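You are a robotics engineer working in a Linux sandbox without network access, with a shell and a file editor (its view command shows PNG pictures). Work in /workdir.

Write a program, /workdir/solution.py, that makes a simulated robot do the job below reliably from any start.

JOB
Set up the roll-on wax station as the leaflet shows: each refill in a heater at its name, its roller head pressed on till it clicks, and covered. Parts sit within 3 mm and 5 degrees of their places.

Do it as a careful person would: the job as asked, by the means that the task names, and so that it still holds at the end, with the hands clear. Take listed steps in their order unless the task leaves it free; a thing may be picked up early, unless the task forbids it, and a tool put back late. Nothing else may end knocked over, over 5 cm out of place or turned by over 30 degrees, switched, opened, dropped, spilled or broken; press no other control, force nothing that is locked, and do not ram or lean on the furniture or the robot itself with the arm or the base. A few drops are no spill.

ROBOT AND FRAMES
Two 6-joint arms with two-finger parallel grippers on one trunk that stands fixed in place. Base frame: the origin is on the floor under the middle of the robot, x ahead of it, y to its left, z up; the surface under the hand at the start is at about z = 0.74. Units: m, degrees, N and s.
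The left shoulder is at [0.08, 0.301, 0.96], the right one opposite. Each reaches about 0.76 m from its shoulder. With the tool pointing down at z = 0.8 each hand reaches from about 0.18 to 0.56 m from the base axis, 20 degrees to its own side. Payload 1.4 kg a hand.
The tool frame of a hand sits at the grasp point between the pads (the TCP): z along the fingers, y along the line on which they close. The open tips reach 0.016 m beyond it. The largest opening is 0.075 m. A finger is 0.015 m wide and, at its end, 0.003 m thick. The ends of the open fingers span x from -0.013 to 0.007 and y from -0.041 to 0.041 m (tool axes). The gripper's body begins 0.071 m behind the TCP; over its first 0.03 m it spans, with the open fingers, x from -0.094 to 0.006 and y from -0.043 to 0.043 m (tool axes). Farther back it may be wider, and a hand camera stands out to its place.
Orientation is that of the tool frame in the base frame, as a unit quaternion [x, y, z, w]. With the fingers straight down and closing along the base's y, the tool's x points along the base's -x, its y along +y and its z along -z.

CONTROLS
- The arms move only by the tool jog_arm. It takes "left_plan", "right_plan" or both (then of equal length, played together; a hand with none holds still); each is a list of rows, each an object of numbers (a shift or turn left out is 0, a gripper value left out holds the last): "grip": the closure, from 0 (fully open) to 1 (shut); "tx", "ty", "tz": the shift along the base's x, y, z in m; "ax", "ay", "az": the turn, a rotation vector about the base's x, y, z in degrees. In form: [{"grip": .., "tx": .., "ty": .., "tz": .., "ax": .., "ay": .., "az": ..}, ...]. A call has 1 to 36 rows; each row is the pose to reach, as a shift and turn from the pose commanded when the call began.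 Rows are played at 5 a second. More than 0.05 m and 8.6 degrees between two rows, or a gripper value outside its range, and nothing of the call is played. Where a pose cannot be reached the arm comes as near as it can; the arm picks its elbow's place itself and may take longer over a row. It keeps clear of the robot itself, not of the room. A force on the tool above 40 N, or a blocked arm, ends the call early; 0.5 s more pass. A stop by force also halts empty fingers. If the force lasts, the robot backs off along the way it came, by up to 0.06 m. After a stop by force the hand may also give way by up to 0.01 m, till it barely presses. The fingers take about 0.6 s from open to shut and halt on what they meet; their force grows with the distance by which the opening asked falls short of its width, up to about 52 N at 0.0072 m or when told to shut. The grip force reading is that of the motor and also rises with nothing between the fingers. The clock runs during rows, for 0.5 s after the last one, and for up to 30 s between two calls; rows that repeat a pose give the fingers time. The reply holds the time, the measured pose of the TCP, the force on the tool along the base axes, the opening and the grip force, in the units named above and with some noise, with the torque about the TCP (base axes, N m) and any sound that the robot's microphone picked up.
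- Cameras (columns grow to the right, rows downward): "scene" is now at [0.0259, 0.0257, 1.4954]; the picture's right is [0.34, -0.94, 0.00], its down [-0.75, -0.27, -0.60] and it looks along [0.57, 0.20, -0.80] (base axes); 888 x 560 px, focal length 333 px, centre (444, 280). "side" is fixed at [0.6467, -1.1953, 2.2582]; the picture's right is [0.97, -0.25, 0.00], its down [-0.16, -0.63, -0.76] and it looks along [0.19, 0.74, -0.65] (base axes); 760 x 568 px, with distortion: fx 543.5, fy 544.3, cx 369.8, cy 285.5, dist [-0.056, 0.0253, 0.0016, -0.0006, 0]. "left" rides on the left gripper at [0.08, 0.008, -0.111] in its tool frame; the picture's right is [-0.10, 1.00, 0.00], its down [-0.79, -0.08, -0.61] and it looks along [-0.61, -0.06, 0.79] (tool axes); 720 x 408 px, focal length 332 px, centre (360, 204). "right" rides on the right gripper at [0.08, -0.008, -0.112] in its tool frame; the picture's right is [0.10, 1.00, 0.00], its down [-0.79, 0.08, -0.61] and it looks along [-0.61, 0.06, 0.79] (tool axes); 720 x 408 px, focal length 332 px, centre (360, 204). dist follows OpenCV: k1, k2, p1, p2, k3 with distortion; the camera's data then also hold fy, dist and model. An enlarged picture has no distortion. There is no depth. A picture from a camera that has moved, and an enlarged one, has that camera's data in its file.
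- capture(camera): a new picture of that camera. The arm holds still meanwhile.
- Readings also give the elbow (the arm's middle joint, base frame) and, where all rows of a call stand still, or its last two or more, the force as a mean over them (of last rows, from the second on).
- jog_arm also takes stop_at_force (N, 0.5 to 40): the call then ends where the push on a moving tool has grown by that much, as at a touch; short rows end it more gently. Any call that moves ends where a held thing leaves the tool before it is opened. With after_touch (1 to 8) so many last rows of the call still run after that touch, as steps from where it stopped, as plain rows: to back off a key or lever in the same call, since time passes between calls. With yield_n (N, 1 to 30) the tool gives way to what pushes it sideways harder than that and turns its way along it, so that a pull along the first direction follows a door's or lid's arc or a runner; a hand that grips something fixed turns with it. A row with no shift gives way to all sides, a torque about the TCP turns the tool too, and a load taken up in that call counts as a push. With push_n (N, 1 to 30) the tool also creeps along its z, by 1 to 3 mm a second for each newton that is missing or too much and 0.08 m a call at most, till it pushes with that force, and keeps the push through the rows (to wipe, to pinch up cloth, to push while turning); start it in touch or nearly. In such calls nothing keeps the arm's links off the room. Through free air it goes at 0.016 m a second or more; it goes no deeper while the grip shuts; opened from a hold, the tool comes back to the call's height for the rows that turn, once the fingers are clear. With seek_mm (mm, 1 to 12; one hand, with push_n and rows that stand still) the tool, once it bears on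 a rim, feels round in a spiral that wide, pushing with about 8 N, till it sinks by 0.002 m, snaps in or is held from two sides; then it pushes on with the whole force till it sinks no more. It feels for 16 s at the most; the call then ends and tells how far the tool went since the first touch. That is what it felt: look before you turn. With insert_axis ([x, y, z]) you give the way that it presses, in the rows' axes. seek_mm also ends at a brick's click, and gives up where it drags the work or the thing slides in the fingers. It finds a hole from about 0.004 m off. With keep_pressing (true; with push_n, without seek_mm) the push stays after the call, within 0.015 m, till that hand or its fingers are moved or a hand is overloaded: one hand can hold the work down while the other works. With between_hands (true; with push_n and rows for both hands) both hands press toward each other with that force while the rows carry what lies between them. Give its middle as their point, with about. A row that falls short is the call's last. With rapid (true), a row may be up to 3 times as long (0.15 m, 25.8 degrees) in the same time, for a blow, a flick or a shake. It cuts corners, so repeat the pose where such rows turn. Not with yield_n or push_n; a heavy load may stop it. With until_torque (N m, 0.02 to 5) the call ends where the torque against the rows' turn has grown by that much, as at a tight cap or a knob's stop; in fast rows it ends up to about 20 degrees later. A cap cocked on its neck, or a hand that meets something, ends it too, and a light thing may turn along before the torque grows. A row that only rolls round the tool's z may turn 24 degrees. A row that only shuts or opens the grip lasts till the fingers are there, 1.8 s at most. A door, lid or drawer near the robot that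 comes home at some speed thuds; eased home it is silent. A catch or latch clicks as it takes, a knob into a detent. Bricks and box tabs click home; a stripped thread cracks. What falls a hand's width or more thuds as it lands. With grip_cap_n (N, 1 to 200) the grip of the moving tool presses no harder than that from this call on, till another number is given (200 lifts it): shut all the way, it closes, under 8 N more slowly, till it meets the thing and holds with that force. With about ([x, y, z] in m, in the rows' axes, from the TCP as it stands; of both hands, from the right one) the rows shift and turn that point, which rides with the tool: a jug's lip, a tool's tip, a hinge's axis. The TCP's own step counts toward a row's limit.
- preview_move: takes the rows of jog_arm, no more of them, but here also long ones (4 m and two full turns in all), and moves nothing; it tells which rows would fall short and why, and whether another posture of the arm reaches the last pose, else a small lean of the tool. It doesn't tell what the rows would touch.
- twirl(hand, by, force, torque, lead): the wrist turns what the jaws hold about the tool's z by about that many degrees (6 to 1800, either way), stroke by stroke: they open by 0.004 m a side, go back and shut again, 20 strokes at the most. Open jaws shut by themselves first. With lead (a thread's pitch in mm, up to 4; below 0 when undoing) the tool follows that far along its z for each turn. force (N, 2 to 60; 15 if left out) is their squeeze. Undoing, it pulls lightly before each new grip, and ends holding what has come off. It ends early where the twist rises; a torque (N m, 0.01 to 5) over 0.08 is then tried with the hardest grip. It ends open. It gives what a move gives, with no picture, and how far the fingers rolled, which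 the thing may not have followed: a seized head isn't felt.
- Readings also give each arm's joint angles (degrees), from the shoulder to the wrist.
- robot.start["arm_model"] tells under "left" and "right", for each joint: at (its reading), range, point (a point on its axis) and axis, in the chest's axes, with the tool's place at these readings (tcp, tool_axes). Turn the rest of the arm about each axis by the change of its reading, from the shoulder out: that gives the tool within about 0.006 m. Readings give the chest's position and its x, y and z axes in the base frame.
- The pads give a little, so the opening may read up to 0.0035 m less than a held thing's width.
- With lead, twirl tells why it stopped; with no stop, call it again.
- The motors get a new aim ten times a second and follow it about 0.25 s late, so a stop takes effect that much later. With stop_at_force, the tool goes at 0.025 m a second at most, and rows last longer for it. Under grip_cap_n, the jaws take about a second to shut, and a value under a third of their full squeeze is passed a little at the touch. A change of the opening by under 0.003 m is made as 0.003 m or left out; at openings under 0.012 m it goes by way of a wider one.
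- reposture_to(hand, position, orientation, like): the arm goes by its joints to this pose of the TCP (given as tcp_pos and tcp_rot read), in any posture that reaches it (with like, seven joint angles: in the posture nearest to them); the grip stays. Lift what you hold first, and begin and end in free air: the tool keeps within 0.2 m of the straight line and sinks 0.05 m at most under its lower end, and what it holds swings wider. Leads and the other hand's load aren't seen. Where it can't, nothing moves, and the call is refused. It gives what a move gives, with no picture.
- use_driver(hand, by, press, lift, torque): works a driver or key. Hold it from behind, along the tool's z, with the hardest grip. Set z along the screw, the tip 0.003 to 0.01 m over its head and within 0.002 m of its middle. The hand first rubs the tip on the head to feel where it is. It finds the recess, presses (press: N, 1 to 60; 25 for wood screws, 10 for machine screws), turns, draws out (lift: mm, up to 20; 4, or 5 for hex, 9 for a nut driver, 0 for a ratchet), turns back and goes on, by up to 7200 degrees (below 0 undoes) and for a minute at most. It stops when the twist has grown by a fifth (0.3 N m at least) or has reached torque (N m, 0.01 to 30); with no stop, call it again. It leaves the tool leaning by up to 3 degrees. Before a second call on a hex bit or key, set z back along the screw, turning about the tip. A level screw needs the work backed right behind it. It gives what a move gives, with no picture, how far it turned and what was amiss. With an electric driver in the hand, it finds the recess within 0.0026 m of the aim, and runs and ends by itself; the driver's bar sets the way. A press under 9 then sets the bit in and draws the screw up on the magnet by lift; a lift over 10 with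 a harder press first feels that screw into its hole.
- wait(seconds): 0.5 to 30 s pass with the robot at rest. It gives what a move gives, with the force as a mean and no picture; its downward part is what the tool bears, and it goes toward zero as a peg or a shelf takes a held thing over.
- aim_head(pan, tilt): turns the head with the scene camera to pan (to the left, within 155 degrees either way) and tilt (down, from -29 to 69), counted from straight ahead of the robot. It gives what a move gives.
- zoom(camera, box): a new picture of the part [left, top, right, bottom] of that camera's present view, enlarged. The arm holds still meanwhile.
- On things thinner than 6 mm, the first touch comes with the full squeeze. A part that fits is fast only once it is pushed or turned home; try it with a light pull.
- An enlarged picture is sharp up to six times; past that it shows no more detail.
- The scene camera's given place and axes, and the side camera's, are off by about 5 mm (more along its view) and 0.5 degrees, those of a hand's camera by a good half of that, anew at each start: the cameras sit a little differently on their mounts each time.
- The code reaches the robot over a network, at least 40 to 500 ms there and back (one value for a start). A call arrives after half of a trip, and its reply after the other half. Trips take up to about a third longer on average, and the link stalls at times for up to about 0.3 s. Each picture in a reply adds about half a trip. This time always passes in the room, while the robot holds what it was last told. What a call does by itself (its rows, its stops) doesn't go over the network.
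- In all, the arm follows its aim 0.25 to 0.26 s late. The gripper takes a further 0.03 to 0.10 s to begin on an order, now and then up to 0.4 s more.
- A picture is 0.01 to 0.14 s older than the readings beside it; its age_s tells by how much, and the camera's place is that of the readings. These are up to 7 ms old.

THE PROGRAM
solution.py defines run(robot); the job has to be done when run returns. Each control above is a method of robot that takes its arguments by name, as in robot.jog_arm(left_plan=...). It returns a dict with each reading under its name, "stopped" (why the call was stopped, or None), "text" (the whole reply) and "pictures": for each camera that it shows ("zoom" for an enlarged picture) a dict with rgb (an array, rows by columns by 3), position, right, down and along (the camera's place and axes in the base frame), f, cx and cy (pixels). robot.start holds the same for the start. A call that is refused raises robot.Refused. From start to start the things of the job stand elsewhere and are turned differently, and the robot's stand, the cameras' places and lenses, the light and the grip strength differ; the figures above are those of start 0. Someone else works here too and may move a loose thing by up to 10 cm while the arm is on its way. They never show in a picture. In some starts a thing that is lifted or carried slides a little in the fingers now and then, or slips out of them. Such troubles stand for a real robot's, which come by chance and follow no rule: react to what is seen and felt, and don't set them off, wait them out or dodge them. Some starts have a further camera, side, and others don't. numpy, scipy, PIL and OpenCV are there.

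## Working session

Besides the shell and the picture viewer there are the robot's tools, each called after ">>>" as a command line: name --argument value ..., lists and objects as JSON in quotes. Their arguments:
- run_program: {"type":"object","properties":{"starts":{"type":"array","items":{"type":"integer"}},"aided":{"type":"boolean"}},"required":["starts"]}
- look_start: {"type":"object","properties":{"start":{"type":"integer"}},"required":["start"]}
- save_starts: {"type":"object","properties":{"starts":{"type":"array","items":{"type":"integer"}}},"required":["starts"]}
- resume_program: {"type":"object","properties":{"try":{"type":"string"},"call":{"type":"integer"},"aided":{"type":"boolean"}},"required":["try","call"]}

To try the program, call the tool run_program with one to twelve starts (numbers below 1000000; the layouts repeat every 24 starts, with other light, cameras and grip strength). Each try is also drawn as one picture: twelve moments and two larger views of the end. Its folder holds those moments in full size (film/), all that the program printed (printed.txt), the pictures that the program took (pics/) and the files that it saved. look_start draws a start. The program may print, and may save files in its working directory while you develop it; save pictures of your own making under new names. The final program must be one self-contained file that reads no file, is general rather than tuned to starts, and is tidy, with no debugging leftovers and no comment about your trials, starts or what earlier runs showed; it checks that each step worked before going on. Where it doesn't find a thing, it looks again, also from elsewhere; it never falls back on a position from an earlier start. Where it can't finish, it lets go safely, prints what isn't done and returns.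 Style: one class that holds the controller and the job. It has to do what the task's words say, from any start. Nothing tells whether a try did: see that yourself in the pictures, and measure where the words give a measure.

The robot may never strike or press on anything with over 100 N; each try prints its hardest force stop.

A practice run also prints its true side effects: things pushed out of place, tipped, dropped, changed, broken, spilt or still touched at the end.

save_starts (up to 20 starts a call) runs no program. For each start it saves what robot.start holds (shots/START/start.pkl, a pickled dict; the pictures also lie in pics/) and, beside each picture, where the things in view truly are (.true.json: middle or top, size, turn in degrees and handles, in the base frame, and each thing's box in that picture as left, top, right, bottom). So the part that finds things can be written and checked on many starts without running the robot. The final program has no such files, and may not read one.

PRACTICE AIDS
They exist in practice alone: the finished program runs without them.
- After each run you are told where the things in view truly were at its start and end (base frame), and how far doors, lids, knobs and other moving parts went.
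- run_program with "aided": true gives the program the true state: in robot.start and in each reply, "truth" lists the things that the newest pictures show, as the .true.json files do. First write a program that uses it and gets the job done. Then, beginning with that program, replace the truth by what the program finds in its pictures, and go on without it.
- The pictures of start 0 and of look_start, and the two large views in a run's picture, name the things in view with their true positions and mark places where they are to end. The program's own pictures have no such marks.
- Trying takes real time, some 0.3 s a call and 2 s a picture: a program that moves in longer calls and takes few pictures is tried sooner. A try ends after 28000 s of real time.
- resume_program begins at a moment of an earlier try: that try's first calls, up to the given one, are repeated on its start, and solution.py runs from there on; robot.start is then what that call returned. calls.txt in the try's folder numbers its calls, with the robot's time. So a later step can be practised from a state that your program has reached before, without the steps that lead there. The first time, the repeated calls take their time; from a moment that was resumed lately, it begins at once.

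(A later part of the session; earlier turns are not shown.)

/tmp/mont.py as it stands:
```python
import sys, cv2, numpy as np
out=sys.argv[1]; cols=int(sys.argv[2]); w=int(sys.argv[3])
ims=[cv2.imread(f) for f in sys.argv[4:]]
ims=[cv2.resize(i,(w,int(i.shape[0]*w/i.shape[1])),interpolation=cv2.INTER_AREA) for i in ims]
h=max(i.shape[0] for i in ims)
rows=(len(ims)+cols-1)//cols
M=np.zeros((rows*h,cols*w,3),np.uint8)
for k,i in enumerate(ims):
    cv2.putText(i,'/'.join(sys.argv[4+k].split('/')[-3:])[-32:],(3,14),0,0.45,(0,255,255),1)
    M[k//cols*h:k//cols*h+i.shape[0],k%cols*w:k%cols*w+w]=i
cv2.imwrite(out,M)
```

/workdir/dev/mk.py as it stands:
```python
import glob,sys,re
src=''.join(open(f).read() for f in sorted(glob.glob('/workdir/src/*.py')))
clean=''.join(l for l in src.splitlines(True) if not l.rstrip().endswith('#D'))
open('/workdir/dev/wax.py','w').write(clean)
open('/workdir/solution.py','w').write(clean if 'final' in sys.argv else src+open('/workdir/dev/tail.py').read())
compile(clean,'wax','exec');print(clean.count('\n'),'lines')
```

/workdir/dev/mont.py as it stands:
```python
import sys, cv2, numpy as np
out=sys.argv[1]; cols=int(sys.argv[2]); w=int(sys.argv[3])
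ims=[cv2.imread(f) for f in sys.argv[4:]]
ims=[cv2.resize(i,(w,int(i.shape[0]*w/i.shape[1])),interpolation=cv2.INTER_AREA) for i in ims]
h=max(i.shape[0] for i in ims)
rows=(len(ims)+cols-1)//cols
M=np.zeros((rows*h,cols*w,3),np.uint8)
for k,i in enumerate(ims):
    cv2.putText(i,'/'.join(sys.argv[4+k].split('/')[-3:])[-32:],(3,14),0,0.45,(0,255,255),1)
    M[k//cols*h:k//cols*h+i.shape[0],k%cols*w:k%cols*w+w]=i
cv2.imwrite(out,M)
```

View /tmp/m.png

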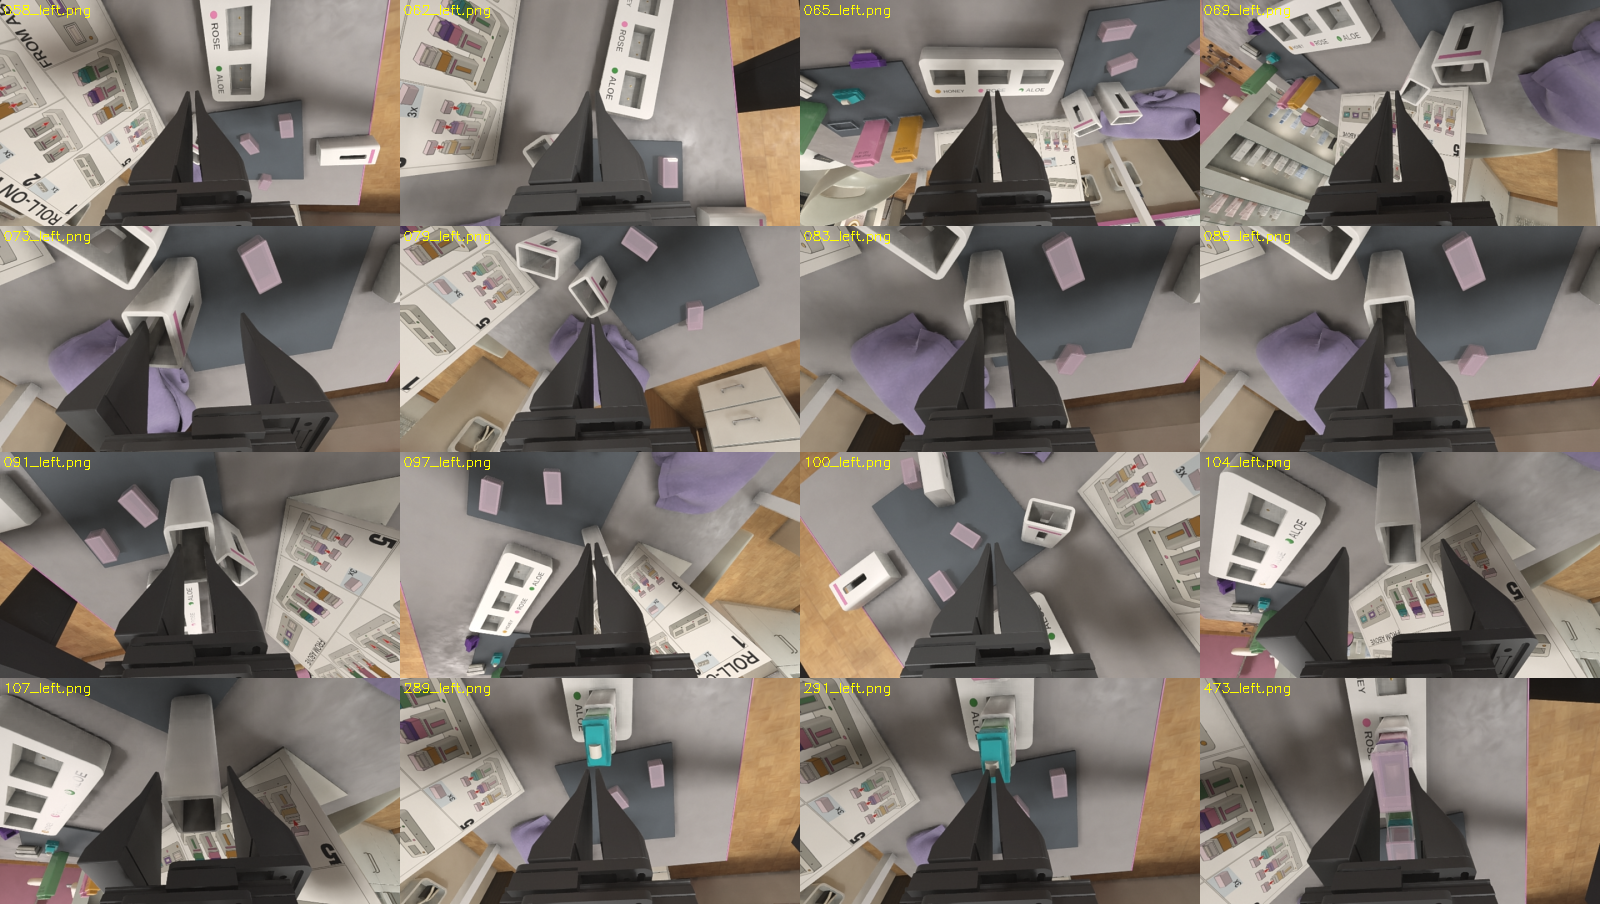

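View /workdir/runs/050_start21/film/11_927s.png

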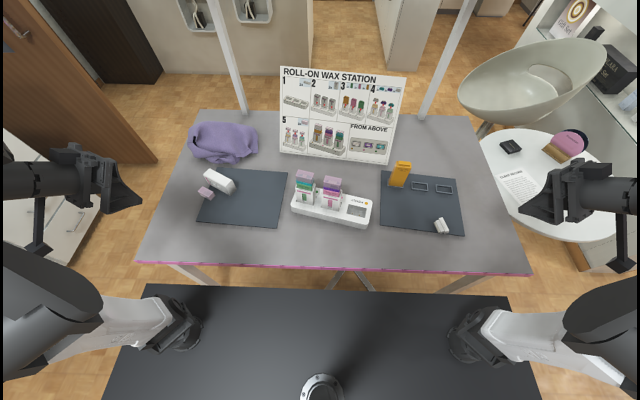

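```bash
cd /workdir && python3 dev/mk.py && cat src/e_seeing.py
```

```text
2001 lines
    # Seeing

    def photograph(self, arm, thing=None):
        """A picture from the hand's camera, enlarged around the thing if one is given."""
        if thing is None:
            data = self.robot.capture(camera=arm.name)["pictures"][arm.name]
        else:
            middle = apply(inv(self.where(arm.camera)) @ self.where(thing), thing.shape.middle[None])[0]
            half = arm.lens.size / 2 * np.clip((norm(thing.shape.half) + 0.03) / middle[2] * 2, 0.2, 1)
            centre = np.clip(project(arm.lens, middle), half, arm.lens.size - half)
            frame = np.r_[centre - half, centre + half].round().astype(int).tolist()
            data = self.robot.zoom(camera=arm.name, box=frame)["pictures"]["zoom"]
        self.take_reading(arm, camera_pose(data) @ inv(arm.mount))
        picture = make_picture(data)
        if len(arm.greys) < 3 and thing is None:
            lit = picture.tone[picture.tone[..., 0] > 4.6][::97]
            arm.greys.append(lit[norm(lit[:, 1:] - np.median(lit[:, 1:], 0), axis=1) < 0.1])
        picture.arm, picture.neutral = arm, np.median(np.vstack(arm.greys), 0)
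        picture.seen, picture.thorough = [], False
        return picture

    def sight_test(self, arm, thing, view):
        """A test of which points around a thing with this view are hidden neither by other things nor by the arms."""
        back, second = inv(self.where(arm.camera)), self.other(arm)
        blockers = [(finger_model(round(each.opening, 3)).screens, back @ self.where(each)) for each in self.arms]
        middle = apply(view, thing.shape.middle[None])[0]
        for other in self.things:
            if other is not thing and other.kind != "board" and not other.lost:
                place = back @ self.where(other)
                theirs = apply(place, other.shape.middle[None])[0]
                sight = np.clip(theirs @ middle / (middle @ middle), 0, 1) * middle
                if norm(theirs - sight) < norm(thing.shape.half) + norm(other.shape.half):
                    blockers.append((other.shape.hulls, place))
        centres, radii = self.balls(second, second.joints, second.opening)
        centres, radii = apply(back, centres[radii > 0]), radii[radii > 0]
        return lambda points: unblocked(points, blockers) & past_balls(points, centres, radii)

    def fit(self, picture, thing, slack=0, leeway=None):
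        """Matches the thing where it is expected, give or take the slack."""
        view, slopes = self.relative(thing, picture.arm.camera)
        if apply(view, thing.shape.corners)[:, 2].min() < 0.02:
            return None
        share = thing.shape.roughness * MM / thing.shape.half[:2].mean()
        sight = view[:3, 3] @ view[:3, :3] + thing.shape.middle
        noise = self.wobble(thing, thing, thing.shape.roughness, np.degrees(1.1 * share))
        noise[:3, :3] += np.outer(sight, sight) * share ** 2
        if thing.parent is picture.arm and not np.any(slack):
            noise += self.wobble(thing, thing.parent, 0.1, (0.1, 4, 0.1))
        doubt = slopes @ (self.covariance + slack) @ slopes.T + noise
        fit = match(picture, thing.shape, view, doubt if leeway is None else leeway, view, doubt,
                    self.sight_test(picture.arm, thing, view))
        if fit:
            fit.noise, fit.slack = noise, slack
        return fit

    def accept(self, picture, thing, fit):
        self.covariance += fit.slack
        self.absorb(thing, picture.arm.camera, fit.view, fit.doubt, fit.noise)
        picture.seen.append(thing)
        thing.lost = False

    def slack(self, thing, arm):
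        """How far a thing may have been nudged or may have slid in the fingers, and the arms may be off."""
        camera = self.widened(arm.slots[REMAINDER], np.diag(2 * ARM_DOUBT[REMAINDER]) ** 2)
        if thing.parent is arm:
            return self.widened(thing.slots, self.wobble(thing, arm, (7, 0.5, 7), (1, 12, 1)))
        if thing.parent in self.arms:
            return (self.widened(thing.slots, self.wobble(thing, thing.parent, (2, 0.5, 2), (1, 8, 1)))
                    + self.widened(thing.parent.slots[DRIFT], np.eye(3) * 0.006 ** 2))
        if thing.parent:
            return camera + self.tipping(thing) + self.widened(thing.slots, self.wobble(thing, thing, 0.5, 0.7))
        nudge = ((4, 4, 0.5), (0.1, 0.1, 2)) if thing.kind in FITTINGS else (4, (4, 4, 6))
        return camera + self.widened(thing.slots, self.wobble(thing, None, *nudge))

    def track(self, picture):
        """Updates all known things from the picture, and marks those that are not where they were."""
        low = self.where(picture.arm.camera)[2, 3] < TABLE + 0.12
        for thing in sorted(self.things, key=lambda each: (each.parent is not picture.arm, -norm(each.shape.half))):
            large = thing.kind in FITTINGS
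            fit = thing.kind != "leaflet" and not (large and low) and self.fit(picture, thing)
            if not fit or (fit.shown < 0.25 and (fit.support < 0.88 or fit.surprise > 3 or not thing.parent)):
                continue
            in_view = fit.shown > (0.25 if thing.parent in self.arms else 0.3 + 0.1 * large)
            if in_view and (fit.support < 0.88 or fit.surprise > 4):
                wider = self.fit(picture, thing, self.slack(thing, picture.arm))
                least = 0.82 if large or thing.parent is picture.arm else 0.72
                if wider and wider.support > max(least, fit.support + (0.06 if fit.surprise < 4.5 else -0.02)):
                    fit = wider
                elif thing.parent is picture.arm and fit.support < 0.72 and thing.shape.half[2] > 0.03:
                    fit = self.regain(picture, thing, max(0.74, fit.support + 0.15)) or fit
            if fit.support > 0.72 and fit.surprise < 5:
                self.accept(picture, thing, fit)
            elif fit.shown > 0.5 and fit.support < 0.5:
                thing.lost = True
        return picture

    def regain(self, picture, part, support):
        """Matches a long part that has slid far in the fingers, over all the ways in which they could hold it."""
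        before, slides, fits = part.local, np.arange(-60, 61, 12) * MM, []
        x, z, angle = np.reshape(np.meshgrid(slides, slides, radians(np.arange(-60, 61, 20))), (3, -1))
        places = PADS @ turn(1, angle) @ shift(x, 0, z) @ inv(PADS) @ before
        beyond = abs((inv(places) @ PADS)[:, :3, 3] - part.shape.middle) - part.shape.half
        for place in places[beyond.max(1) < 0.008]:
            part.local = place
            fit = self.fit(picture, part, self.slack(part, picture.arm))
            if fit and fit.support > support and fit.shown > 0.4 and fit.surprise < 5:
                fits.append((place, fit))
        part.local, fit = max(fits, key=lambda each: each[1].merit, default=(before, None))
        self.note("regain", part.kind, "%.2f" % support, fit and "%.2f %.2f" % (fit.support, fit.shown), fit and offset(inv(picture.arm.camera.local @ fit.view) @ PADS, inv(before) @ PADS) * np.repeat([1000, 57], 3), self.truth_of(part))  #D
        return fit

    def identify(self, picture, thing, places, colour):
        """The best match for the thing among these places and their lookalikes. The thing is put there."""
        shape, before, camera, fits = thing.shape, thing.local, self.where(picture.arm.camera), []
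        loose = ((40, 40, 0.3), (0.05, 0.05, 30)) if thing.kind in FITTINGS else ((30, 30, 6), (9, 9, 20))

        def attempt(place):
            self.put(thing, None, place)
            fit = self.fit(picture, thing, self.widened(thing.slots, self.wobble(thing, None, *loose)),
                           self.wobble(thing, None, min(55 * norm(shape.half) + 1, 8), 3))
            if fit and fit.surprise < 5:
                covered, fit.start = silhouette(picture, shape, fit.view) > 0, place
                if colour[covered].sum() > 0.15 * covered.sum() * fit.shown:
                    fits.append(fit)

        for place in places:
            attempt(place)
        best = max(fits, key=lambda fit: fit.merit * (1 - 0.5 * leaning(shape, camera @ fit.view) ** 2), default=None)
        if best and shape.lookalikes:
            del fits[:]
            for lookalike in shape.lookalikes:
                attempt(camera @ best.view @ lookalike)
            axis = self.cover_axis if thing.kind == "cover" else 0.3 * UP
            best = max(fits + [best], key=lambda fit: fit.support + 0.1 * fit.start[:3, 2] @ axis)
        self.put(thing, None, best.start if best else before)
        return best

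    def open_ground(self, picture, kind):
        """Marks the pixels where a thing of this kind may show: in the work area, and not behind something known."""
        camera = self.where(picture.arm.camera)
        pixels = np.moveaxis(np.mgrid[:picture.size[1]:4, :picture.size[0]:4][::-1], 0, -1)
        rays = np.dstack([pixels - picture.centre, np.full(pixels.shape[:2], picture.focal)]) / picture.focal
        sights = rays @ camera[:3, :3].T
        ground = camera[:3, 3] + sights * (camera[2, 3] - TABLE - 0.03) / np.maximum(-sights[..., 2:], 0.01)
        steep = unit(sights)[..., 2] < -0.45
        free = steep & (abs(ground[..., :2] - [0.5, 0]) < [0.3, 0.7]).all(-1) | (kind in FITTINGS)
        fingers = [(finger_model(round(picture.arm.opening, 3)).screens, inv(picture.arm.camera.local))]
        free &= unblocked(rays.reshape(-1, 3) * 0.3, fingers).reshape(free.shape)
        picture.open = cv2.resize(free.astype("u1"), tuple(picture.size), interpolation=cv2.INTER_NEAREST) > 0
        for thing in self.things:
            beneath = thing.kind == "board" or (thing.kind == "dock" and KINDS[kind][2] and kind != "board")
            if not beneath and not thing.lost:
                picture.open &= silhouette(picture, thing.shape, inv(camera) @ self.where(thing)) == 0

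    def missing(self, kind):
        return KINDS[kind][1] - sum(thing.kind == kind for thing in self.things)

    def new_thing(self, kind):
        thing = self.spare.pop() if self.spare else self.new_node(None, np.eye(4), spread(1, 1))
        thing.kind, thing.shape, thing.lost, thing.penalty = kind, SHAPES[KINDS[kind][0]], False, np.zeros((2, 1))
        return thing

    def discover(self, picture, kinds):
        """Searches the picture for things of these kinds that are not yet known."""
        for kind in filter(self.missing, kinds):
            colour, tried = colour_map(picture, KINDS[kind][2]), np.zeros(picture.size[::-1], "u1")
            for _ in range(8):
                thing = self.new_thing(kind)
                self.open_ground(picture, kind)
                if kind in FITTINGS:
                    found = more = self.spot_fitting(picture, thing, colour, tried)
                else:
                    found, more = self.spot_part(picture, thing, colour, tried)
                if not found:
                    self.spare.append(thing)
                if not more or not self.missing(kind):
                    break

    def spot_fitting(self, picture, thing, colour, tried):
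        camera = self.where(picture.arm.camera)
        for other in self.find(thing.kind):
            tried |= silhouette(picture, other.shape, inv(camera) @ self.where(other)) * (other is not thing)
        colour, bounds = colour * picture.open * (tried == 0), FITTINGS[thing.kind]
        if thing.lost:
            (x, y), yaw = thing.local[:2, 3], np.degrees(untwist(thing.local)[5])
            bounds = Record(x=(x - 0.13, x + 0.13), y=(y - 0.13, y + 0.13), yaw=(yaw - 45, yaw + 45))
        places = scan(picture, camera, thing.shape, colour, bounds)
        return self.adopt(picture, thing, self.identify(picture, thing, places, colour))

    def spot_part(self, picture, thing, colour, tried):
        """Tries the likeliest patch of colour, then an enlarged picture of it. Tells: found, and worth going on."""
        arm, camera = picture.arm, self.where(picture.arm.camera)
        size = picture.focal * norm(thing.shape.half) / (camera[2, 3] - TABLE) * 0.8
        scale = max(1, size / 10)
        edges = norm(np.gradient(picture.tone[..., 0]), axis=0) > 0.03
        layers = [colour * picture.open, colour, edges & picture.open, picture.open & (tried == 0)]
        layers = cv2.resize(np.dstack(layers).astype("f4"), None, fx=1 / scale, fy=1 / scale,
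                            interpolation=cv2.INTER_AREA)
        patch, _, busy, _ = cv2.split(cv2.GaussianBlur(layers, (0, 0), 0.4 * size / scale,
                                                       borderType=cv2.BORDER_CONSTANT))
        around = cv2.GaussianBlur(layers[..., 1], (0, 0), 1.2 * size / scale)
        mass = layers[..., 3] * (patch - 0.4 * around) * np.minimum(busy / 0.15, 1)
        if mass.max() < 0.12:
            return False, False
        seed = (np.array(np.unravel_index(mass.argmax(), mass.shape)[::-1]) + 0.5) * scale
        cv2.circle(tried, seed.astype(int).tolist(), int(0.9 * size), 1, -1)
        colour = colour * picture.open
        fit = self.identify(picture, thing, self.places_under(picture, thing, colour, seed), colour)
        if not fit or fit.support < 0.7 or fit.shown < 0.55:
            return False, True
        shot = self.photograph(arm, thing)
        shot.thorough = picture.thorough
        return self.adopt(shot, thing, self.recognise(shot, thing, camera @ fit.view)), True

    def recognise(self, picture, thing, place):
        """The best match for a part that lies about at this place, in whatever way."""
        self.open_ground(picture, thing.kind)
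        colour = colour_map(picture, KINDS[thing.kind][2]) * picture.open
        seed = project(picture, apply(inv(self.where(picture.arm.camera)) @ place, thing.shape.middle[None]))[0]
        return self.identify(picture, thing, [place] + self.places_under(picture, thing, colour, seed), colour)

    def reconsider(self, picture, part):
        """Makes sure that a loose part does not fit the picture clearly better when it is taken to lie otherwise."""
        fit, rival = self.fit(picture, part), self.new_thing(part.kind)
        part.lost = True
        better = fit and self.recognise(picture, rival, part.local)
        self.note("reconsider", part.kind, fit and better and "%.2f/%.2f m%.0f > %.2f/%.2f m%.0f c%.2f dz%.2f" % (fit.support, fit.shown, fit.merit, better.support, better.shown, better.merit, better.contrast, fit.view[:3, 2] @ better.view[:3, 2]))  #D
        if (better and better.support > fit.support + 0.05 and better.merit > fit.merit and fit.support < 0.86
                and self.adopt(picture, rival, better)):
            self.forget(part)
            raise Setback(f"the {part.kind} lies otherwise than it seemed")
        part.lost = False
        self.spare.append(rival)

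    def places_under(self, picture, thing, colour, seed):
        """Where a part under the seed pixel may lie: on the table, or on the dock if that is behind it."""
        camera, floors = self.where(picture.arm.camera), [TABLE + 0.004]
        for dock in self.find("dock"):
            covered = silhouette(picture, dock.shape, inv(camera) @ dock.local)
            if covered[tuple(seed.clip(0, picture.size - 1).astype(int)[::-1])]:
                floors.append(TABLE + 2 * dock.shape.half[2])
        ways = np.concatenate([thing.shape.lying] + [LEANING] * picture.thorough)
        return [place for floor in floors for place in sweep(picture, camera, thing.shape, colour, seed, floor, ways)]

    def adopt(self, picture, thing, fit):
        """Takes a match for a thing if it is good enough and leaves the room of the others to them."""
        if not fit:
            return False
        middle = apply(self.where(picture.arm.camera) @ fit.view, thing.shape.middle[None])[None]
        riders = sum(self.stacks, []) if thing.kind == "dock" else []
        others = [(self.where(other) @ frame, half) for other in self.things for frame, half in other.shape.boxes
                  if (other.kind == "board") == (thing.kind == "board") and not other.lost and other not in riders]
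        least = look_up(PROOF, thing.kind)
        self.note("adopt?", thing.kind, np.round(middle[0, 0] * 100), "%.2f %.2f c%.2f up%.1f m%.0f" % (fit.support, fit.shown, fit.contrast, thing.local[2, 2], fit.merit))  #D
        if (fit.support < least.support - 0.07 * thing.lost or fit.shown < least.shown - 0.4 * thing.lost
                or fit.contrast < least.contrast or fit.merit < least.merit or (gaps_to(others, middle) < 0.005).any()):
            return False
        if thing not in self.things:
            self.things.append(thing)
        if thing.kind == "cover":
            self.cover_axis = UP
        self.accept(picture, thing, fit)
        return True

    def forget(self, thing):
        self.things.remove(thing)
        self.spare.append(thing)
        if thing.kind == "cover":
            self.cover_axis = thing.local[:3, 2]

    def find(self, kind):
        return [thing for thing in self.things if thing.kind == kind]

    def look(self, arm, kinds, thorough=False):
        """Follows the known things in a new picture, drops those that have gone, and looks for these kinds.

        A thorough look also finds parts that lean on something.
        """
        picture = self.track(self.photograph(arm))
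        picture.thorough = thorough
        for thing in list(self.things):
            if thing.lost and thing.parent is None and thing.kind != "dock":
                self.forget(thing)
        self.discover(picture, kinds)

    def calibrate_mount(self, arm):
        """Finds where the camera sits on the hand, from the fingertips in its first picture."""
        fingers = self.new_node(arm, np.eye(4), spread(0.6, 0.05), shape=finger_model(round(arm.opening, 3)))
        view, slopes = self.relative(fingers, arm.camera)
        doubt = slopes @ self.covariance @ slopes.T + spread(0.1, 0.01)
        data = self.robot.start["pictures"][arm.name]
        fit = match(make_picture(data), fingers.shape, view, doubt, view, doubt, lambda points: True)
        if fit and fit.support > 0.8:
            self.absorb(fingers, arm.camera, fit.view, fit.doubt, spread(0.1, 0.01))

    def lookout(self, point):
        """The arm to look at a point with: the one on its side, unless what that holds is in the way."""
        arm = self.arms[int(point[1] < 0)]
        return self.other(arm) if arm.load else arm

    def dock_views(self, arm, point):
        """Pictures of the place where the dock is looked for, each from somewhere else."""
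        earlier = []
        self.park(self.other(arm))
        for step in ((-3, 0), (0, 0), (3, 0), (0, -8), (0, 8), (-3, 0), (0, -16), (0, 16), (0, 0)):
            if self.aim(arm, np.r_[point[:2] + np.array(step) / 100, TABLE], 0.45, earlier):
                yield self.photograph(arm)
        raise Setback("the dock is not to be seen")

    def meet_dock(self, arm):
        """Looks for the dock afresh. Both arms' first sight of it sets their readings right."""
        known = self.find("dock")
        for picture in self.dock_views(arm, known[0].local[:2, 3] if known else np.array([0.5, 0])):
            others, self.things = self.things, []
            self.discover(picture, ["dock"])
            found, self.things = self.things, others + self.things
            if found:
                if known:
                    self.assume(found[0], known[0], np.eye(4), spread(0.05, 0.02))
                    self.forget(found[0])
                return self.track(picture)

    def follow_dock(self, dock):
        """Finds a dock that has been moved, with all that stands in it."""
        before, riders = dock.local, sum(self.stacks, [])
        for picture in self.dock_views(self.lookout(before[:2, 3]), before[:2, 3]):
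            for thing in riders + [dock]:
                thing.lost = True
            self.open_ground(picture, "dock")
            for thing in riders:
                thing.lost = False
            if self.spot_fitting(picture, dock, colour_map(picture, None), np.zeros(picture.size[::-1], "u1")):
                return self.track(picture)
            self.put(dock, None, before)
            self.loosen(dock, self.wobble(dock, None, 3, (0.1, 0.1, 1)))

    def survey(self):
        """Looks over the table until everything is found."""
        for arm in self.arms:
            self.calibrate_mount(arm)
            self.park(arm)
        for arm in self.arms:
            self.discover(self.meet_dock(arm), FITTINGS)
            earlier = []
            if self.missing("leaflet") and self.aim(arm, (0.76, self.find("dock")[0].local[1, 3], 0.82), 0.62, earlier):
                self.look(arm, FITTINGS)
            for point, reach in (((0.5, 0.3 * arm.side, TABLE), 0.42), ((0.42, 0.3 * arm.side, TABLE), 0.36)):
                if self.aim(arm, point, reach, earlier):
                    self.look(arm, KINDS)
            self.park(arm)
        self.search([kind for kind in KINDS if kind != "leaflet"])

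    def search(self, kinds, near=None):
        """Looks from ever new places until these things are found, first around a point if one is given."""
        points = [(0.4, 0.2), (0.58, 0.3), (0.4, 0.42), (0.55, 0.12), (0.4, -0.2), (0.55, -0.35), (0.38, -0.42),
                  (0.38, 0), (0.62, -0.1), (0.6, 0.48), (0.45, -0.55)]
        if near is None:
            family = [self.where(thing)[:2, 3] for thing in self.things if thing.parent is None
                      and any(self.missing(kind) and kind.split()[-1] in thing.kind for kind in kinds)]
            near = np.mean(family or [(0.5, 0)], 0)
        earlier, self.searching = [], True
        for point in [near[:2]] * 3 + sorted(points, key=lambda point: norm(point - near[:2])) * 2:
            if not any(map(self.missing, kinds)):
                break
            arm = self.arms[int(point[1] < -0.02)]
            self.park(self.other(arm))
            if any(self.aim(arm, (*point, TABLE + 0.03), reach, earlier, 20) for reach in (0.34, 0.42)):
                self.look(arm, KINDS, thorough=len(earlier) > 1)
        self.searching = False
```

>>> run_program --starts '[21,45,69]' --aided true

```text
start 21: the program ran to its end; ended at 1058 s after 551 calls; force stops 0; side effects: none; picture: runs/051_start21/film.png
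truly, at the start (base frame, m): wax heater dock middle [0.454, -0.017, 0.759], turned 77.0 degrees; heater sleeve middle [0.594, 0.17, 0.798], turned 124.0 degrees; honey wax refill middle [0.559, -0.245, 0.807], turned -97.0 degrees; roller cover middle [0.489, 0.414, 0.76], turned 63.0 degrees; heater sleeve middle [0.576, 0.249, 0.798], turned 79.0 degrees; rose wax refill middle [0.55, -0.33, 0.807], turned -97.0 degrees; roller cover middle [0.494, 0.25, 0.76], turned -73.0 degrees; heater sleeve middle [0.301, 0.308, 0.757], turned -93.0 degrees; aloe wax refill middle [0.458, -0.416, 0.807], turned 61.0 degrees; roller cover middle [0.408, 0.208, 0.76], turned -93.0 degrees; wide roller head middle [0.392, -0.367, 0.759], turned -168.0 degrees; medium roller head middle [0.375, -0.225, 0.752], turned -98.0 degrees; narrow roller head middle [0.445, -0.318, 0.763], turned -97.0 degrees; left wax station board middle [0.494, 0.286, 0.744], turned -93.0 degrees; right wax station board middle [0.495, -0.323, 0.748], turned -97.0 degrees
truly, at the end (base frame, m): wax heater dock middle [0.454, -0.017, 0.759], turned 76.0 degrees; heater sleeve middle [0.467, 0.068, 0.804], turned 76.0 degrees; honey wax refill middle [0.427, -0.097, 0.825], turned -103.0 degrees; roller cover middle [0.468, 0.069, 0.902], turned 77.0 degrees; heater sleeve middle [0.428, -0.097, 0.804], turned 77.0 degrees; rose wax refill middle [0.447, -0.016, 0.825], turned -104.0 degrees; roller cover middle [0.447, -0.016, 0.902], turned 75.0 degrees; heater sleeve middle [0.447, -0.016, 0.804], turned 76.0 degrees; aloe wax refill middle [0.467, 0.068, 0.825], turned 76.0 degrees; roller cover middle [0.428, -0.097, 0.902], turned -103.0 degrees; wide roller head middle [0.427, -0.097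, 0.893], turned 77.0 degrees; medium roller head middle [0.447, -0.016, 0.893], turned -105.0 degrees; narrow roller head middle [0.467, 0.069, 0.893], turned -103.0 degrees; right wax station board middle [0.495, -0.323, 0.748], turned -97.0 degrees; left wax station board middle [0.494, 0.286, 0.744], turned -93.0 degrees
[50 115s] SETBACK the sleeve is not where it was
[551 1058s] end [4, 4, 4] cpu 119.6

start 45: the program ran to its end; ended at 1084 s after 563 calls; force stops 0; side effects: none; picture: runs/051_start45/film.png
truly, at the start (base frame, m): wax heater dock middle [0.454, -0.017, 0.759], turned 76.0 degrees; heater sleeve middle [0.594, 0.17, 0.798], turned 124.0 degrees; honey wax refill middle [0.559, -0.245, 0.807], turned -97.0 degrees; roller cover middle [0.489, 0.413, 0.76], turned 63.0 degrees; heater sleeve middle [0.576, 0.249, 0.798], turned 79.0 degrees; rose wax refill middle [0.55, -0.33, 0.807], turned -97.0 degrees; roller cover middle [0.494, 0.25, 0.76], turned -73.0 degrees; heater sleeve middle [0.301, 0.308, 0.757], turned -93.0 degrees; aloe wax refill middle [0.458, -0.416, 0.807], turned 61.0 degrees; roller cover middle [0.408, 0.208, 0.76], turned -93.0 degrees; wide roller head middle [0.392, -0.367, 0.759], turned -168.0 degrees; medium roller head middle [0.375, -0.225, 0.752], turned -98.0 degrees; narrow roller head middle [0.445, -0.318, 0.763], turned -97.0 degrees; right wax station board middle [0.495, -0.323, 0.748], turned -97.0 degrees; left wax station board middle [0.494, 0.286, 0.744], turned -93.0 degrees
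truly, at the end (base frame, m): wax heater dock middle [0.454, -0.017, 0.759], turned 76.0 degrees; heater sleeve middle [0.467, 0.066, 0.804], turned 76.0 degrees; honey wax refill middle [0.428, -0.097, 0.825], turned -103.0 degrees; roller cover middle [0.447, -0.014, 0.902], turned 77.0 degrees; heater sleeve middle [0.448, -0.015, 0.804], turned 77.0 degrees; rose wax refill middle [0.447, -0.014, 0.825], turned 77.0 degrees; roller cover middle [0.427, -0.098, 0.902], turned -103.0 degrees; heater sleeve middle [0.428, -0.098, 0.804], turned 77.0 degrees; aloe wax refill middle [0.466, 0.066, 0.825], turned 76.0 degrees; roller cover middle [0.466, 0.066, 0.902], turned -104.0 degrees; wide roller head middle [0.428, -0.097, 0.893], turned 77.0 degrees; medium roller head middle [0.447, -0.014, 0.893], turned -103.0 degrees; narrow roller head middle [0.466, 0.066, 0.893], turned -103.0 degrees; right wax station board middle [0.495, -0.324, 0.748], turned -97.0 degrees; left wax station board middle [0.494, 0.286, 0.744], turned -93.0 degrees
[46 113s] SETBACK the sleeve is not where it was
[161 331s] SETBACK the sleeve is not where it was
[279 546s] SETBACK the narrow head is not where it was
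[563 1084s] end [4, 4, 4] cpu 129.7

start 69: the program ran to its end; ended at 973 s after 581 calls; force stops 0; side effects: none; picture: runs/051_start69/film.png
truly, at the start (base frame, m): wax heater dock middle [0.454, -0.017, 0.759], turned 77.0 degrees; heater sleeve middle [0.594, 0.17, 0.798], turned 124.0 degrees; honey wax refill middle [0.559, -0.245, 0.807], turned -97.0 degrees; roller cover middle [0.489, 0.414, 0.76], turned 63.0 degrees; heater sleeve middle [0.576, 0.249, 0.798], turned 79.0 degrees; rose wax refill middle [0.55, -0.33, 0.807], turned -97.0 degrees; roller cover middle [0.494, 0.25, 0.76], turned -73.0 degrees; heater sleeve middle [0.301, 0.308, 0.757], turned -93.0 degrees; aloe wax refill middle [0.458, -0.416, 0.807], turned 61.0 degrees; roller cover middle [0.408, 0.208, 0.76], turned -93.0 degrees; wide roller head middle [0.392, -0.367, 0.759], turned -168.0 degrees; medium roller head middle [0.375, -0.225, 0.752], turned -98.0 degrees; narrow roller head middle [0.445, -0.318, 0.763], turned -97.0 degrees; left wax station board middle [0.494, 0.286, 0.744], turned -93.0 degrees; right wax station board middle [0.495, -0.323, 0.748], turned -97.0 degrees
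truly, at the end (base frame, m): wax heater dock middle [0.454, -0.017, 0.759], turned 77.0 degrees; heater sleeve middle [0.467, 0.067, 0.804], turned 76.0 degrees; honey wax refill middle [0.428, -0.097, 0.825], turned -103.0 degrees; roller cover middle [0.447, -0.016, 0.902], turned 76.0 degrees; heater sleeve middle [0.428, -0.098, 0.804], turned 76.0 degrees; rose wax refill middle [0.447, -0.017, 0.825], turned -103.0 degrees; roller cover middle [0.429, -0.097, 0.902], turned -104.0 degrees; heater sleeve middle [0.447, -0.016, 0.804], turned 77.0 degrees; aloe wax refill middle [0.466, 0.066, 0.825], turned 76.0 degrees; roller cover middle [0.466, 0.067, 0.902], turned -103.0 degrees; wide roller head middle [0.428, -0.097, 0.893], turned 76.0 degrees; medium roller head middle [0.447, -0.017, 0.893], turned -104.0 degrees; narrow roller head middle [0.466, 0.066, 0.893], turned -103.0 degrees; right wax station board middle [0.495, -0.323, 0.748], turned -97.0 degrees; left wax station board middle [0.494, 0.286, 0.744], turned -93.0 degrees
[70 169s] SETBACK the sleeve is not where it was
[581 973s] end [4, 4, 4] cpu 168.2
```

```bash
cd /workdir; for r in 051_start21 051_start45 051_start69; do echo == $r; cat runs/$r/log.txt | awk -F'[][ ]' '/^\[/{n=$2} n>=38 && n<=80' | grep -v "adopt? \(cover\|wide\|medium\|narrow\|honey\|rose\|aloe\)" | cut -c1-220 | head -40; done
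```

```text
== 051_start21
      pic 39 right: +aloe 0.89/1.00/0.2
      pic 42 left: +boar 0.83/0.40/1.0; +dock 0.95/0.97/1.4; +slee 0.96/0.98/0.7; +narr 0.92/0.54/1.0; +cove 0.97/0.43/2.1; +cove 0.98/0.91/1.6
[43 90s] adopt? sleeve [58. 15. 79.] 0.68 0.40 c0.33 up-0.2 m14
      pic 43 left: 
      pic 45 left: +boar 0.84/0.55/0.9; boar 0.84/0.55/0.3; +slee 0.97/1.00/1.5; +cove 0.90/0.56/0.7; +cove 0.94/1.00/1.6; +cove 0.87/1.00/2.8; cove 0.89/1.00/1.0
[46 97s] adopt? sleeve [28. 31. 76.] 0.91 1.00 c0.60 up0.0 m109
      pic 46 left: +slee 0.91/1.00/0.4
[47 97s] adopt? sleeve [57. 17. 80.] 0.92 1.00 c0.57 up1.0 m131
[47 97s] survey: missing [] cpu 36.5
      pic 47 left: +slee 0.92/1.00/0.0
[47 97s] plan sleeve [55. 25. 75.] up 1.0 left FINAL cost 0.3 w35 tilt pick 5 put 5
[50 115s] SETBACK the sleeve is not where it was
      pic 50 left: boar 0.94/0.36/5.1; slee 0.10/0.98/3.3; slee 0.19/0.84/6.2; slee 0.72/0.27/3.8; cove 0.92/1.00/5.3; +cove 0.97/1.00/2.3
      pic 55 left: +boar 0.91/0.53/0.6; +slee 0.94/1.00/1.1; +cove 0.98/0.99/3.2; +cove 0.82/1.00/1.4; cove 0.84/1.00/1.5
[56 123s] adopt? sleeve [64. 23. 76.] 0.92 1.00 c0.65 up0.0 m112
      pic 56 left: +slee 0.92/1.00/0.6
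[56 123s] plan sleeve [57. 17. 75.] up 1.0 left FINAL cost 0.5 w35 tilt pick 20 put 20
[58 132s] reconsider sleeve 0.85/0.94 m73 > 0.81/0.92 m61 c0.50 dz1.00
      pic 58 left: +dock 0.95/0.99/3.0; +slee 0.86/0.94/1.0; slee 0.75/0.94/0.6; +slee 0.95/0.66/1.2; +medi 0.82/0.85/1.8; medi 0.81/0.82/0.5; +narr 0.90/1.00/1.5; +wide 0.98/1.00/1.6; slee 0.85/0.94/0.2
      pic 60 left: +dock 0.95/0.79/1.4; +slee 0.86/1.00/1.6; slee 0.86/1.00/0.3; +slee 0.94/0.76/0.7; +medi 0.89/0.34/1.4; +narr 0.87/1.00/1.0; narr 0.87/1.00/0.5; +wide 1.01/0.97/1.1
[67 144s] grasp [0.3 0.5 0.9] [-0.1 -0.1 -0. ] 34.8
      pic 63 left: +dock 0.95/0.66/1.8; +slee 0.88/0.59/2.1; slee 0.88/0.59/0.3; +slee 0.94/0.86/0.5; +wide 0.98/0.44/0.4
      pic 69 left: +slee 0.85/0.66/1.0; slee 0.85/0.66/0.6; +boar 0.86/0.34/3.2; +dock 0.96/0.82/3.0; +aloe 0.89/0.30/0.8; +slee 0.95/0.68/1.3; +medi 0.84/0.79/1.6; medi 0.83/0.78/0.5; +narr 0.89/1.00/0.8; +wide 0.98/1.0
      pic 71 left: +slee 0.88/0.66/1.6; slee 0.87/0.65/1.0; +boar 0.84/0.32/0.7; +hone 0.89/0.31/1.3
[72 150s]    hover [ 1.   1.1 52.6] [ 0.7 -0.5  0.8] lag [-0.2 -1.7  0.2 -0.5 -0.3 -0.5] T[0.468, 0.068, 0.856] y77 t1
      pic 72 right: +boar 0.87/0.44/2.1; boar 0.87/0.44/1.3; +dock 0.94/0.35/1.1; +slee 0.85/0.53/1.2; slee 0.85/0.54/0.3; +slee 0.81/1.00/2.5; slee 0.81/1.00/1.2; +cove 0.91/1.00/3.3; +cove 0.89/1.00/1.8; +cove 0.75/1.0
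      pic 74 left: +slee 0.86/0.66/0.6; slee 0.86/0.65/0.5; +boar 0.85/0.28/0.5
[76 156s]    ready [0.  0.2 0.  0. ] [-5.   7.9] [ 4.6 -5.1 38.4] [-8.4 -5.1  0.6] lag [-0.2 -1.5 -0.2 -0.5  0.5  0.1] T[0.466, 0.068, 0.841] y77 t10
[77 162s]    blind [1.  2.2 5. ] [ 0.4 -0.9 -0. ] lag [ 0.5  0.7 -1.   1.3 -0.1 -0.6] T[0.467, 0.067, 0.81] y76 t1
      pic 75 right: +boar 0.80/0.62/1.3; boar 0.80/0.62/1.0; +dock 0.92/0.49/1.4; +slee 0.85/0.44/0.6; slee 0.85/0.44/0.1; +slee 0.83/1.00/2.1; slee 0.81/1.00/0.8; +cove 0.92/1.00/2.0; +cove 0.90/0.86/1.6; +cove 0.73/1.0
      pic 78 left: +slee 0.89/0.52/1.6; +boar 0.80/0.26/1.5; +dock 0.94/0.28/1.2
[79 162s]    straight [-0.9  0.7  5.8] [ 0.2 -0.3 -0.1] lag [ 0.4  0.7 -1.   1.5  0.2 -0.5] T[0.467, 0.067, 0.81] y76 t1
[80 164s]    down [-1.1  0.  -0.7] [ 0.3 -0.2  0. ] lag [ 0.3  0.5  1.2 -1.  -0.5 -0.5] T[0.467, 0.067, 0.804] y76 t1
      pic 79 right: +boar 0.81/0.50/1.2; boar 0.82/0.50/0.7; +dock 0.92/0.58/3.3; +slee 0.86/0.33/1.9; slee 0.84/0.29/1.2; +slee 0.84/0.83/3.0; slee 0.79/0.83/1.6; +cove 0.92/1.00/1.6; +cove 0.90/0.81/1.2; +cove 0.77/1.0
== 051_start45
[42 96s] adopt? sleeve [28. 30. 76.] 0.93 1.00 c0.59 up-0.2 m114
      pic 42 left: +slee 0.93/1.00/2.0
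[43 96s] adopt? sleeve [58. 16. 80.] 0.94 1.00 c0.58 up1.0 m140
[43 96s] survey: missing [] cpu 34.2
      pic 43 left: +slee 0.94/1.00/0.4
[43 96s] plan sleeve [56. 24. 75.] up 1.0 left FINAL cost 0.3 w35 tilt pick 5 put 5
[46 113s] SETBACK the sleeve is not where it was
      pic 46 left: +boar 0.95/0.36/4.8; slee 0.17/1.00/2.4; slee 0.29/0.82/5.2; +slee 0.94/0.29/2.5; cove 0.95/1.00/4.8; +cove 0.97/1.00/1.4
      pic 51 left: +boar 0.92/0.52/2.0; +slee 0.95/1.00/2.2; +cove 0.99/0.86/1.6; +cove 0.89/1.00/1.2
[52 121s] adopt? sleeve [64. 23. 76.] 0.93 1.00 c0.63 up0.0 m116
      pic 52 left: +slee 0.93/1.00/0.5
[52 121s] plan sleeve [58. 16. 75.] up 1.0 left FINAL cost 0.5 w35 tilt pick 25 put 25
[54 129s] reconsider sleeve 0.89/0.88 m76 > 0.89/0.88 m76 c0.58 dz1.00
      pic 54 left: +dock 0.95/0.97/1.9; +aloe 0.91/0.31/0.9; +slee 0.89/0.88/0.8; +slee 0.96/0.60/1.7; +medi 0.84/0.82/1.3; medi 0.84/0.82/0.8; +narr 0.89/1.00/1.0; +wide 1.01/1.00/1.4; slee 0.89/0.88/0.2
      pic 56 left: +dock 0.96/0.78/1.4; +aloe 0.90/0.25/0.9; +slee 0.86/1.00/0.6; slee 0.86/1.00/0.2; +slee 0.95/0.74/1.2; +medi 0.83/0.35/0.5; medi 0.86/0.39/0.2; +narr 0.91/1.00/0.8; +wide 1.01/1.00/0.8
[61 141s] grasp [-0.5 -0.1 -1.2] [0.  0.1 0.1] 34.8
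      pic 59 left: +dock 0.96/0.63/1.4; +slee 0.92/0.61/1.5; +slee 0.95/0.83/1.4; +narr 0.90/0.85/0.7; +wide 1.02/0.91/0.9
      pic 63 left: +slee 0.90/0.51/1.3; +boar 0.89/0.32/1.4; +dock 0.96/0.80/2.2; +aloe 0.91/0.35/0.6; +slee 0.95/0.68/1.1; +medi 0.86/0.73/0.5; medi 0.86/0.67/1.2; +narr 0.90/1.00/0.7; +wide 1.01/1.00/0.8
      pic 65 left: +slee 0.89/0.51/0.3; +boar 0.86/0.34/1.1; +hone 0.78/0.41/4.4; hone 0.77/0.39/2.2
[66 147s]    hover [ 2.6  5.4 52.8] [ 0.9 -0.7  0.4] lag [-0.2  0.6 -0.1 -0.5 -0.5 -0.4] T[0.464, 0.07, 0.856] y77 t1
      pic 66 right: +boar 0.85/0.52/1.9; boar 0.85/0.53/0.8; +dock 0.94/0.42/1.9; +slee 0.85/0.53/1.8; slee 0.85/0.53/0.5; +slee 0.84/1.00/2.5; slee 0.84/1.00/1.0; +cove 0.92/1.00/3.8; +cove 0.90/0.87/2.2; +cove 0.78/1.0
      pic 68 left: +slee 0.89/0.51/0.6; +boar 0.87/0.28/0.7; +hone 0.89/0.28/1.8
[73 155s]    ready [0.  0.1 0.  0. ] [-5.   7.9] [ 3.4 -4.  39.5] [-8.1 -4.9  0.3] lag [ 0.3 -1.4  0.3 -0.4 -0.5  0.2] T[0.465, 0.067, 0.842] y77 t10
[74 162s]    blind [-0.4  0.9  5.1] [ 0.4 -0.3 -0.2] lag [ 0.3  0.5 -0.6  1.2  0.6 -0.3] T[0.467, 0.067, 0.81] y76 t1
      pic 69 right: +boar 0.80/0.61/1.8; boar 0.81/0.60/0.5; +dock 0.92/0.50/1.9; +slee 0.88/0.45/1.2; +slee 0.83/1.00/2.4; slee 0.83/1.00/1.1; +cove 0.93/1.00/2.3; +cove 0.90/0.82/1.6; +cove 0.78/1.00/1.4; cove 0.78/1.0
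      pic 75 left: +slee 0.87/0.37/1.1; slee 0.91/0.38/0.3; +boar 0.86/0.29/1.2; +dock 0.95/0.28/1.5
[76 162s]    straight [-0.5  0.7  6.1] [ 0.3 -0.4 -0.2] lag [ 0.3  0.5 -0.5  1.   0.6 -0.3] T[0.467, 0.067, 0.81] y76 t1
[77 164s]    down [-1.1  0.5 -0.4] [ 0.1  0.1 -0.1] lag [ 0.3  0.8  0.7 -0.5 -0.3  0.1] T[0.467, 0.067, 0.804] y76 t0
      pic 76 right: +boar 0.80/0.49/1.2; boar 0.81/0.50/0.8; +dock 0.91/0.59/3.4; +slee 0.85/0.29/1.9; slee 0.68/0.30/2.5; +slee 0.84/0.87/2.8; slee 0.84/0.86/1.7; +cove 0.93/1.00/1.8; +cove 0.90/0.74/1.5; +cove 0.79/0.9
[80 169s]    sits? [-0.1  0.3 -0. ] [ 0.1 -0.3] T[0.468, 0.067, 0.804] y76 t0
      pic 80 right: +boar 0.83/0.54/1.3; boar 0.83/0.54/0.8; +dock 0.92/0.63/3.2; +slee 0.93/0.84/1.1; +slee 0.84/1.00/2.2; slee 0.84/1.00/1.1; +cove 0.93/1.00/1.4; +cove 0.90/1.00/1.3; +cove 0.79/1.00/0.7; cove 0.80/1.0
[80 169s] plan sleeve [33. 30. 76.] up -0.0 left stage [48. 28. 77.] cost 3.4 w59 tilt pick -10 put -10
== 051_start69
[39 74s] adopt? sleeve [57. 17. 80.] 0.92 1.00 c0.60 up1.0 m137
      pic 39 left: +slee 0.92/1.00/0.0
      pic 41 left: +boar 0.94/0.38/0.8; +dock 0.98/0.61/1.7; +cove 0.93/1.00/1.8
[42 81s] adopt? sleeve [29. 27. 79.] 0.70 0.33 c0.38 up0.2 m14
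      pic 42 left: 
      pic 44 left: +dock 0.97/0.64/1.1; +slee 0.96/0.30/0.5
      pic 46 left: +boar 0.91/0.59/2.4; +boar 0.86/0.65/2.4; boar 0.86/0.65/1.0; +dock 0.92/0.96/1.8; +hone 0.93/1.00/3.5; +rose 0.94/1.00/2.2; +aloe 0.95/0.33/1.2; +slee 0.94/1.00/0.8; +medi 0.84/1.00/1.2; medi 0.86/1.0
[47 99s] adopt? sleeve [51. 23. 81.] 0.62 1.00 c0.32 up-0.6 m14
      pic 47 left: 
[48 99s] adopt? sleeve [ 60. -20.  78.] 0.53 0.83 c0.30 up-0.5 m1
      pic 48 left: 
      pic 50 left: +boar 0.94/0.50/0.8; +dock 0.97/0.98/1.7; +hone 0.92/1.00/2.5; +rose 0.92/0.75/1.5; +aloe 0.94/0.97/1.1; +slee 0.81/0.96/0.7; slee 0.81/0.96/0.1; medi 0.69/0.94/1.7; medi 0.71/0.92/0.8; +narr 0.89/1.00
[51 111s] adopt? sleeve [55. 25. 80.] 0.96 0.84 c0.61 up1.0 m128
      pic 51 left: +slee 0.96/0.84/0.0
      pic 54 right: +boar 0.97/0.32/2.4; +dock 0.94/0.52/3.2; +hone 0.95/0.62/3.8; +medi 0.91/0.94/3.2
[55 122s] adopt? sleeve [62. 17. 80.] 0.74 1.00 c0.41 up-0.5 m33
      pic 55 right: 
      pic 58 left: +boar 0.88/0.42/2.0; boar 0.91/0.41/1.4; +boar 0.83/0.52/1.5; boar 0.85/0.52/0.7; +dock 0.86/1.00/1.6; dock 0.87/1.00/1.7; +hone 0.91/1.00/3.2; +rose 0.91/1.00/2.2; +aloe 0.90/0.93/2.0; +slee 0.92/1.00
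      pic 61 right: +boar 0.95/0.36/1.0; +boar 0.94/0.58/2.2; +dock 0.98/1.00/1.7; +hone 0.93/0.88/2.6; +rose 0.88/1.00/1.8; rose 0.88/1.00/0.4; +aloe 0.86/0.47/1.1; aloe 0.79/0.49/1.8; +slee 0.94/0.29/0.6; +medi 0.85/0.
[62 141s] adopt? sleeve [30. 24. 79.] 0.85 0.84 c0.53 up-0.5 m43
      pic 62 right: 
[63 141s] adopt? sleeve [ 45. -20.  82.] 0.82 0.81 c0.59 up-0.9 m38
      pic 63 right: 
[64 141s] adopt? sleeve [32. 23. 79.] 0.70 0.98 c0.33 up-0.5 m27
      pic 64 right: 
      pic 67 left: +boar 0.95/0.59/1.0; +slee 0.98/0.41/1.4; +cove 0.91/0.53/1.0; +cove 0.89/1.00/2.3; +cove 0.96/1.00/1.8
[68 158s] adopt? sleeve [28. 31. 76.] 0.91 0.99 c0.59 up0.2 m109
[68 158s] survey: missing [] cpu 66.3
      pic 68 left: +slee 0.91/0.99/2.1
[68 158s] plan sleeve [56. 25. 75.] up 1.0 left FINAL cost 0.4 w35 tilt pick 10 put 10
[70 169s] SETBACK the sleeve is not where it was
      pic 70 left: boar 0.96/0.35/5.4; slee 0.16/0.99/5.0; slee 0.17/0.82/4.4; cove 0.97/0.88/5.7; +cove 0.98/0.88/1.9
      pic 75 left: +boar 0.93/0.53/1.3; +slee 0.95/1.00/0.9; +cove 0.90/1.00/1.1; +cove 0.98/0.99/3.0
[76 176s] adopt? sleeve [67. 24. 76.] 0.89 1.00 c0.54 up0.0 m100
      pic 76 left: +slee 0.89/1.00/0.8
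[76 176s] plan sleeve [57. 17. 75.] up 1.0 left FINAL cost 0.5 w35 tilt pick 20 put 20
[78 183s] reconsider sleeve 0.84/0.92 m68 > 0.84/0.91 m68 c0.54 dz1.00
      pic 78 left: +dock 0.96/0.98/2.8; +slee 0.84/0.92/0.7; slee 0.84/0.92/0.3; +slee 0.92/0.70/0.6; +medi 0.82/0.86/2.0; medi 0.81/0.83/0.9; +narr 0.91/1.00/1.0; +wide 0.94/1.00/2.0; slee 0.84/0.92/0.3
      pic 80 left: +dock 0.96/0.81/1.7; +slee 0.86/1.00/0.8; slee 0.86/1.00/0.2; +slee 0.90/0.81/0.8; +medi 0.82/0.66/1.7; medi 0.82/0.62/0.7; +narr 0.90/0.82/1.1; +wide 0.98/0.98/1.4
```

```bash
cd /workdir/runs/050_start21/pics && ls | grep png | sed -n '30,62p' | tr '\n' ' '; cat 079_left.json; python3 ../../../dev/mont.py /tmp/m.png 2 720 069_left.png 073_left.png 079_left.png 080_zoom.png 083_left.png 085_left.png
```

```text
049_zoom.png 053_left.png 054_zoom.png 058_left.png 059_zoom.png 062_left.png 065_left.png 066_zoom.png 069_left.png 070_zoom.png 073_left.png 079_left.png 080_zoom.png 083_left.png 085_left.png 091_left.png 097_left.png 098_zoom.png 100_left.png 102_zoom.png 104_left.png 107_left.png 110_left.png 118_left.png 120_left.png 121_zoom.png 123_left.png 124_zoom.png 129_left.png 130_zoom.png 134_zoom.png 137_left.png 139_left.png {"position": [0.4407, 0.2054, 1.0822], "right": [-0.6686, 0.7022, -0.2446], "down": [0.4338, 0.6355, 0.6387], "along": [0.604, 0.321, -0.7295], "f": 332.3, "cx": 360.0, "cy": 204.0, "age_s": 0.034}
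```

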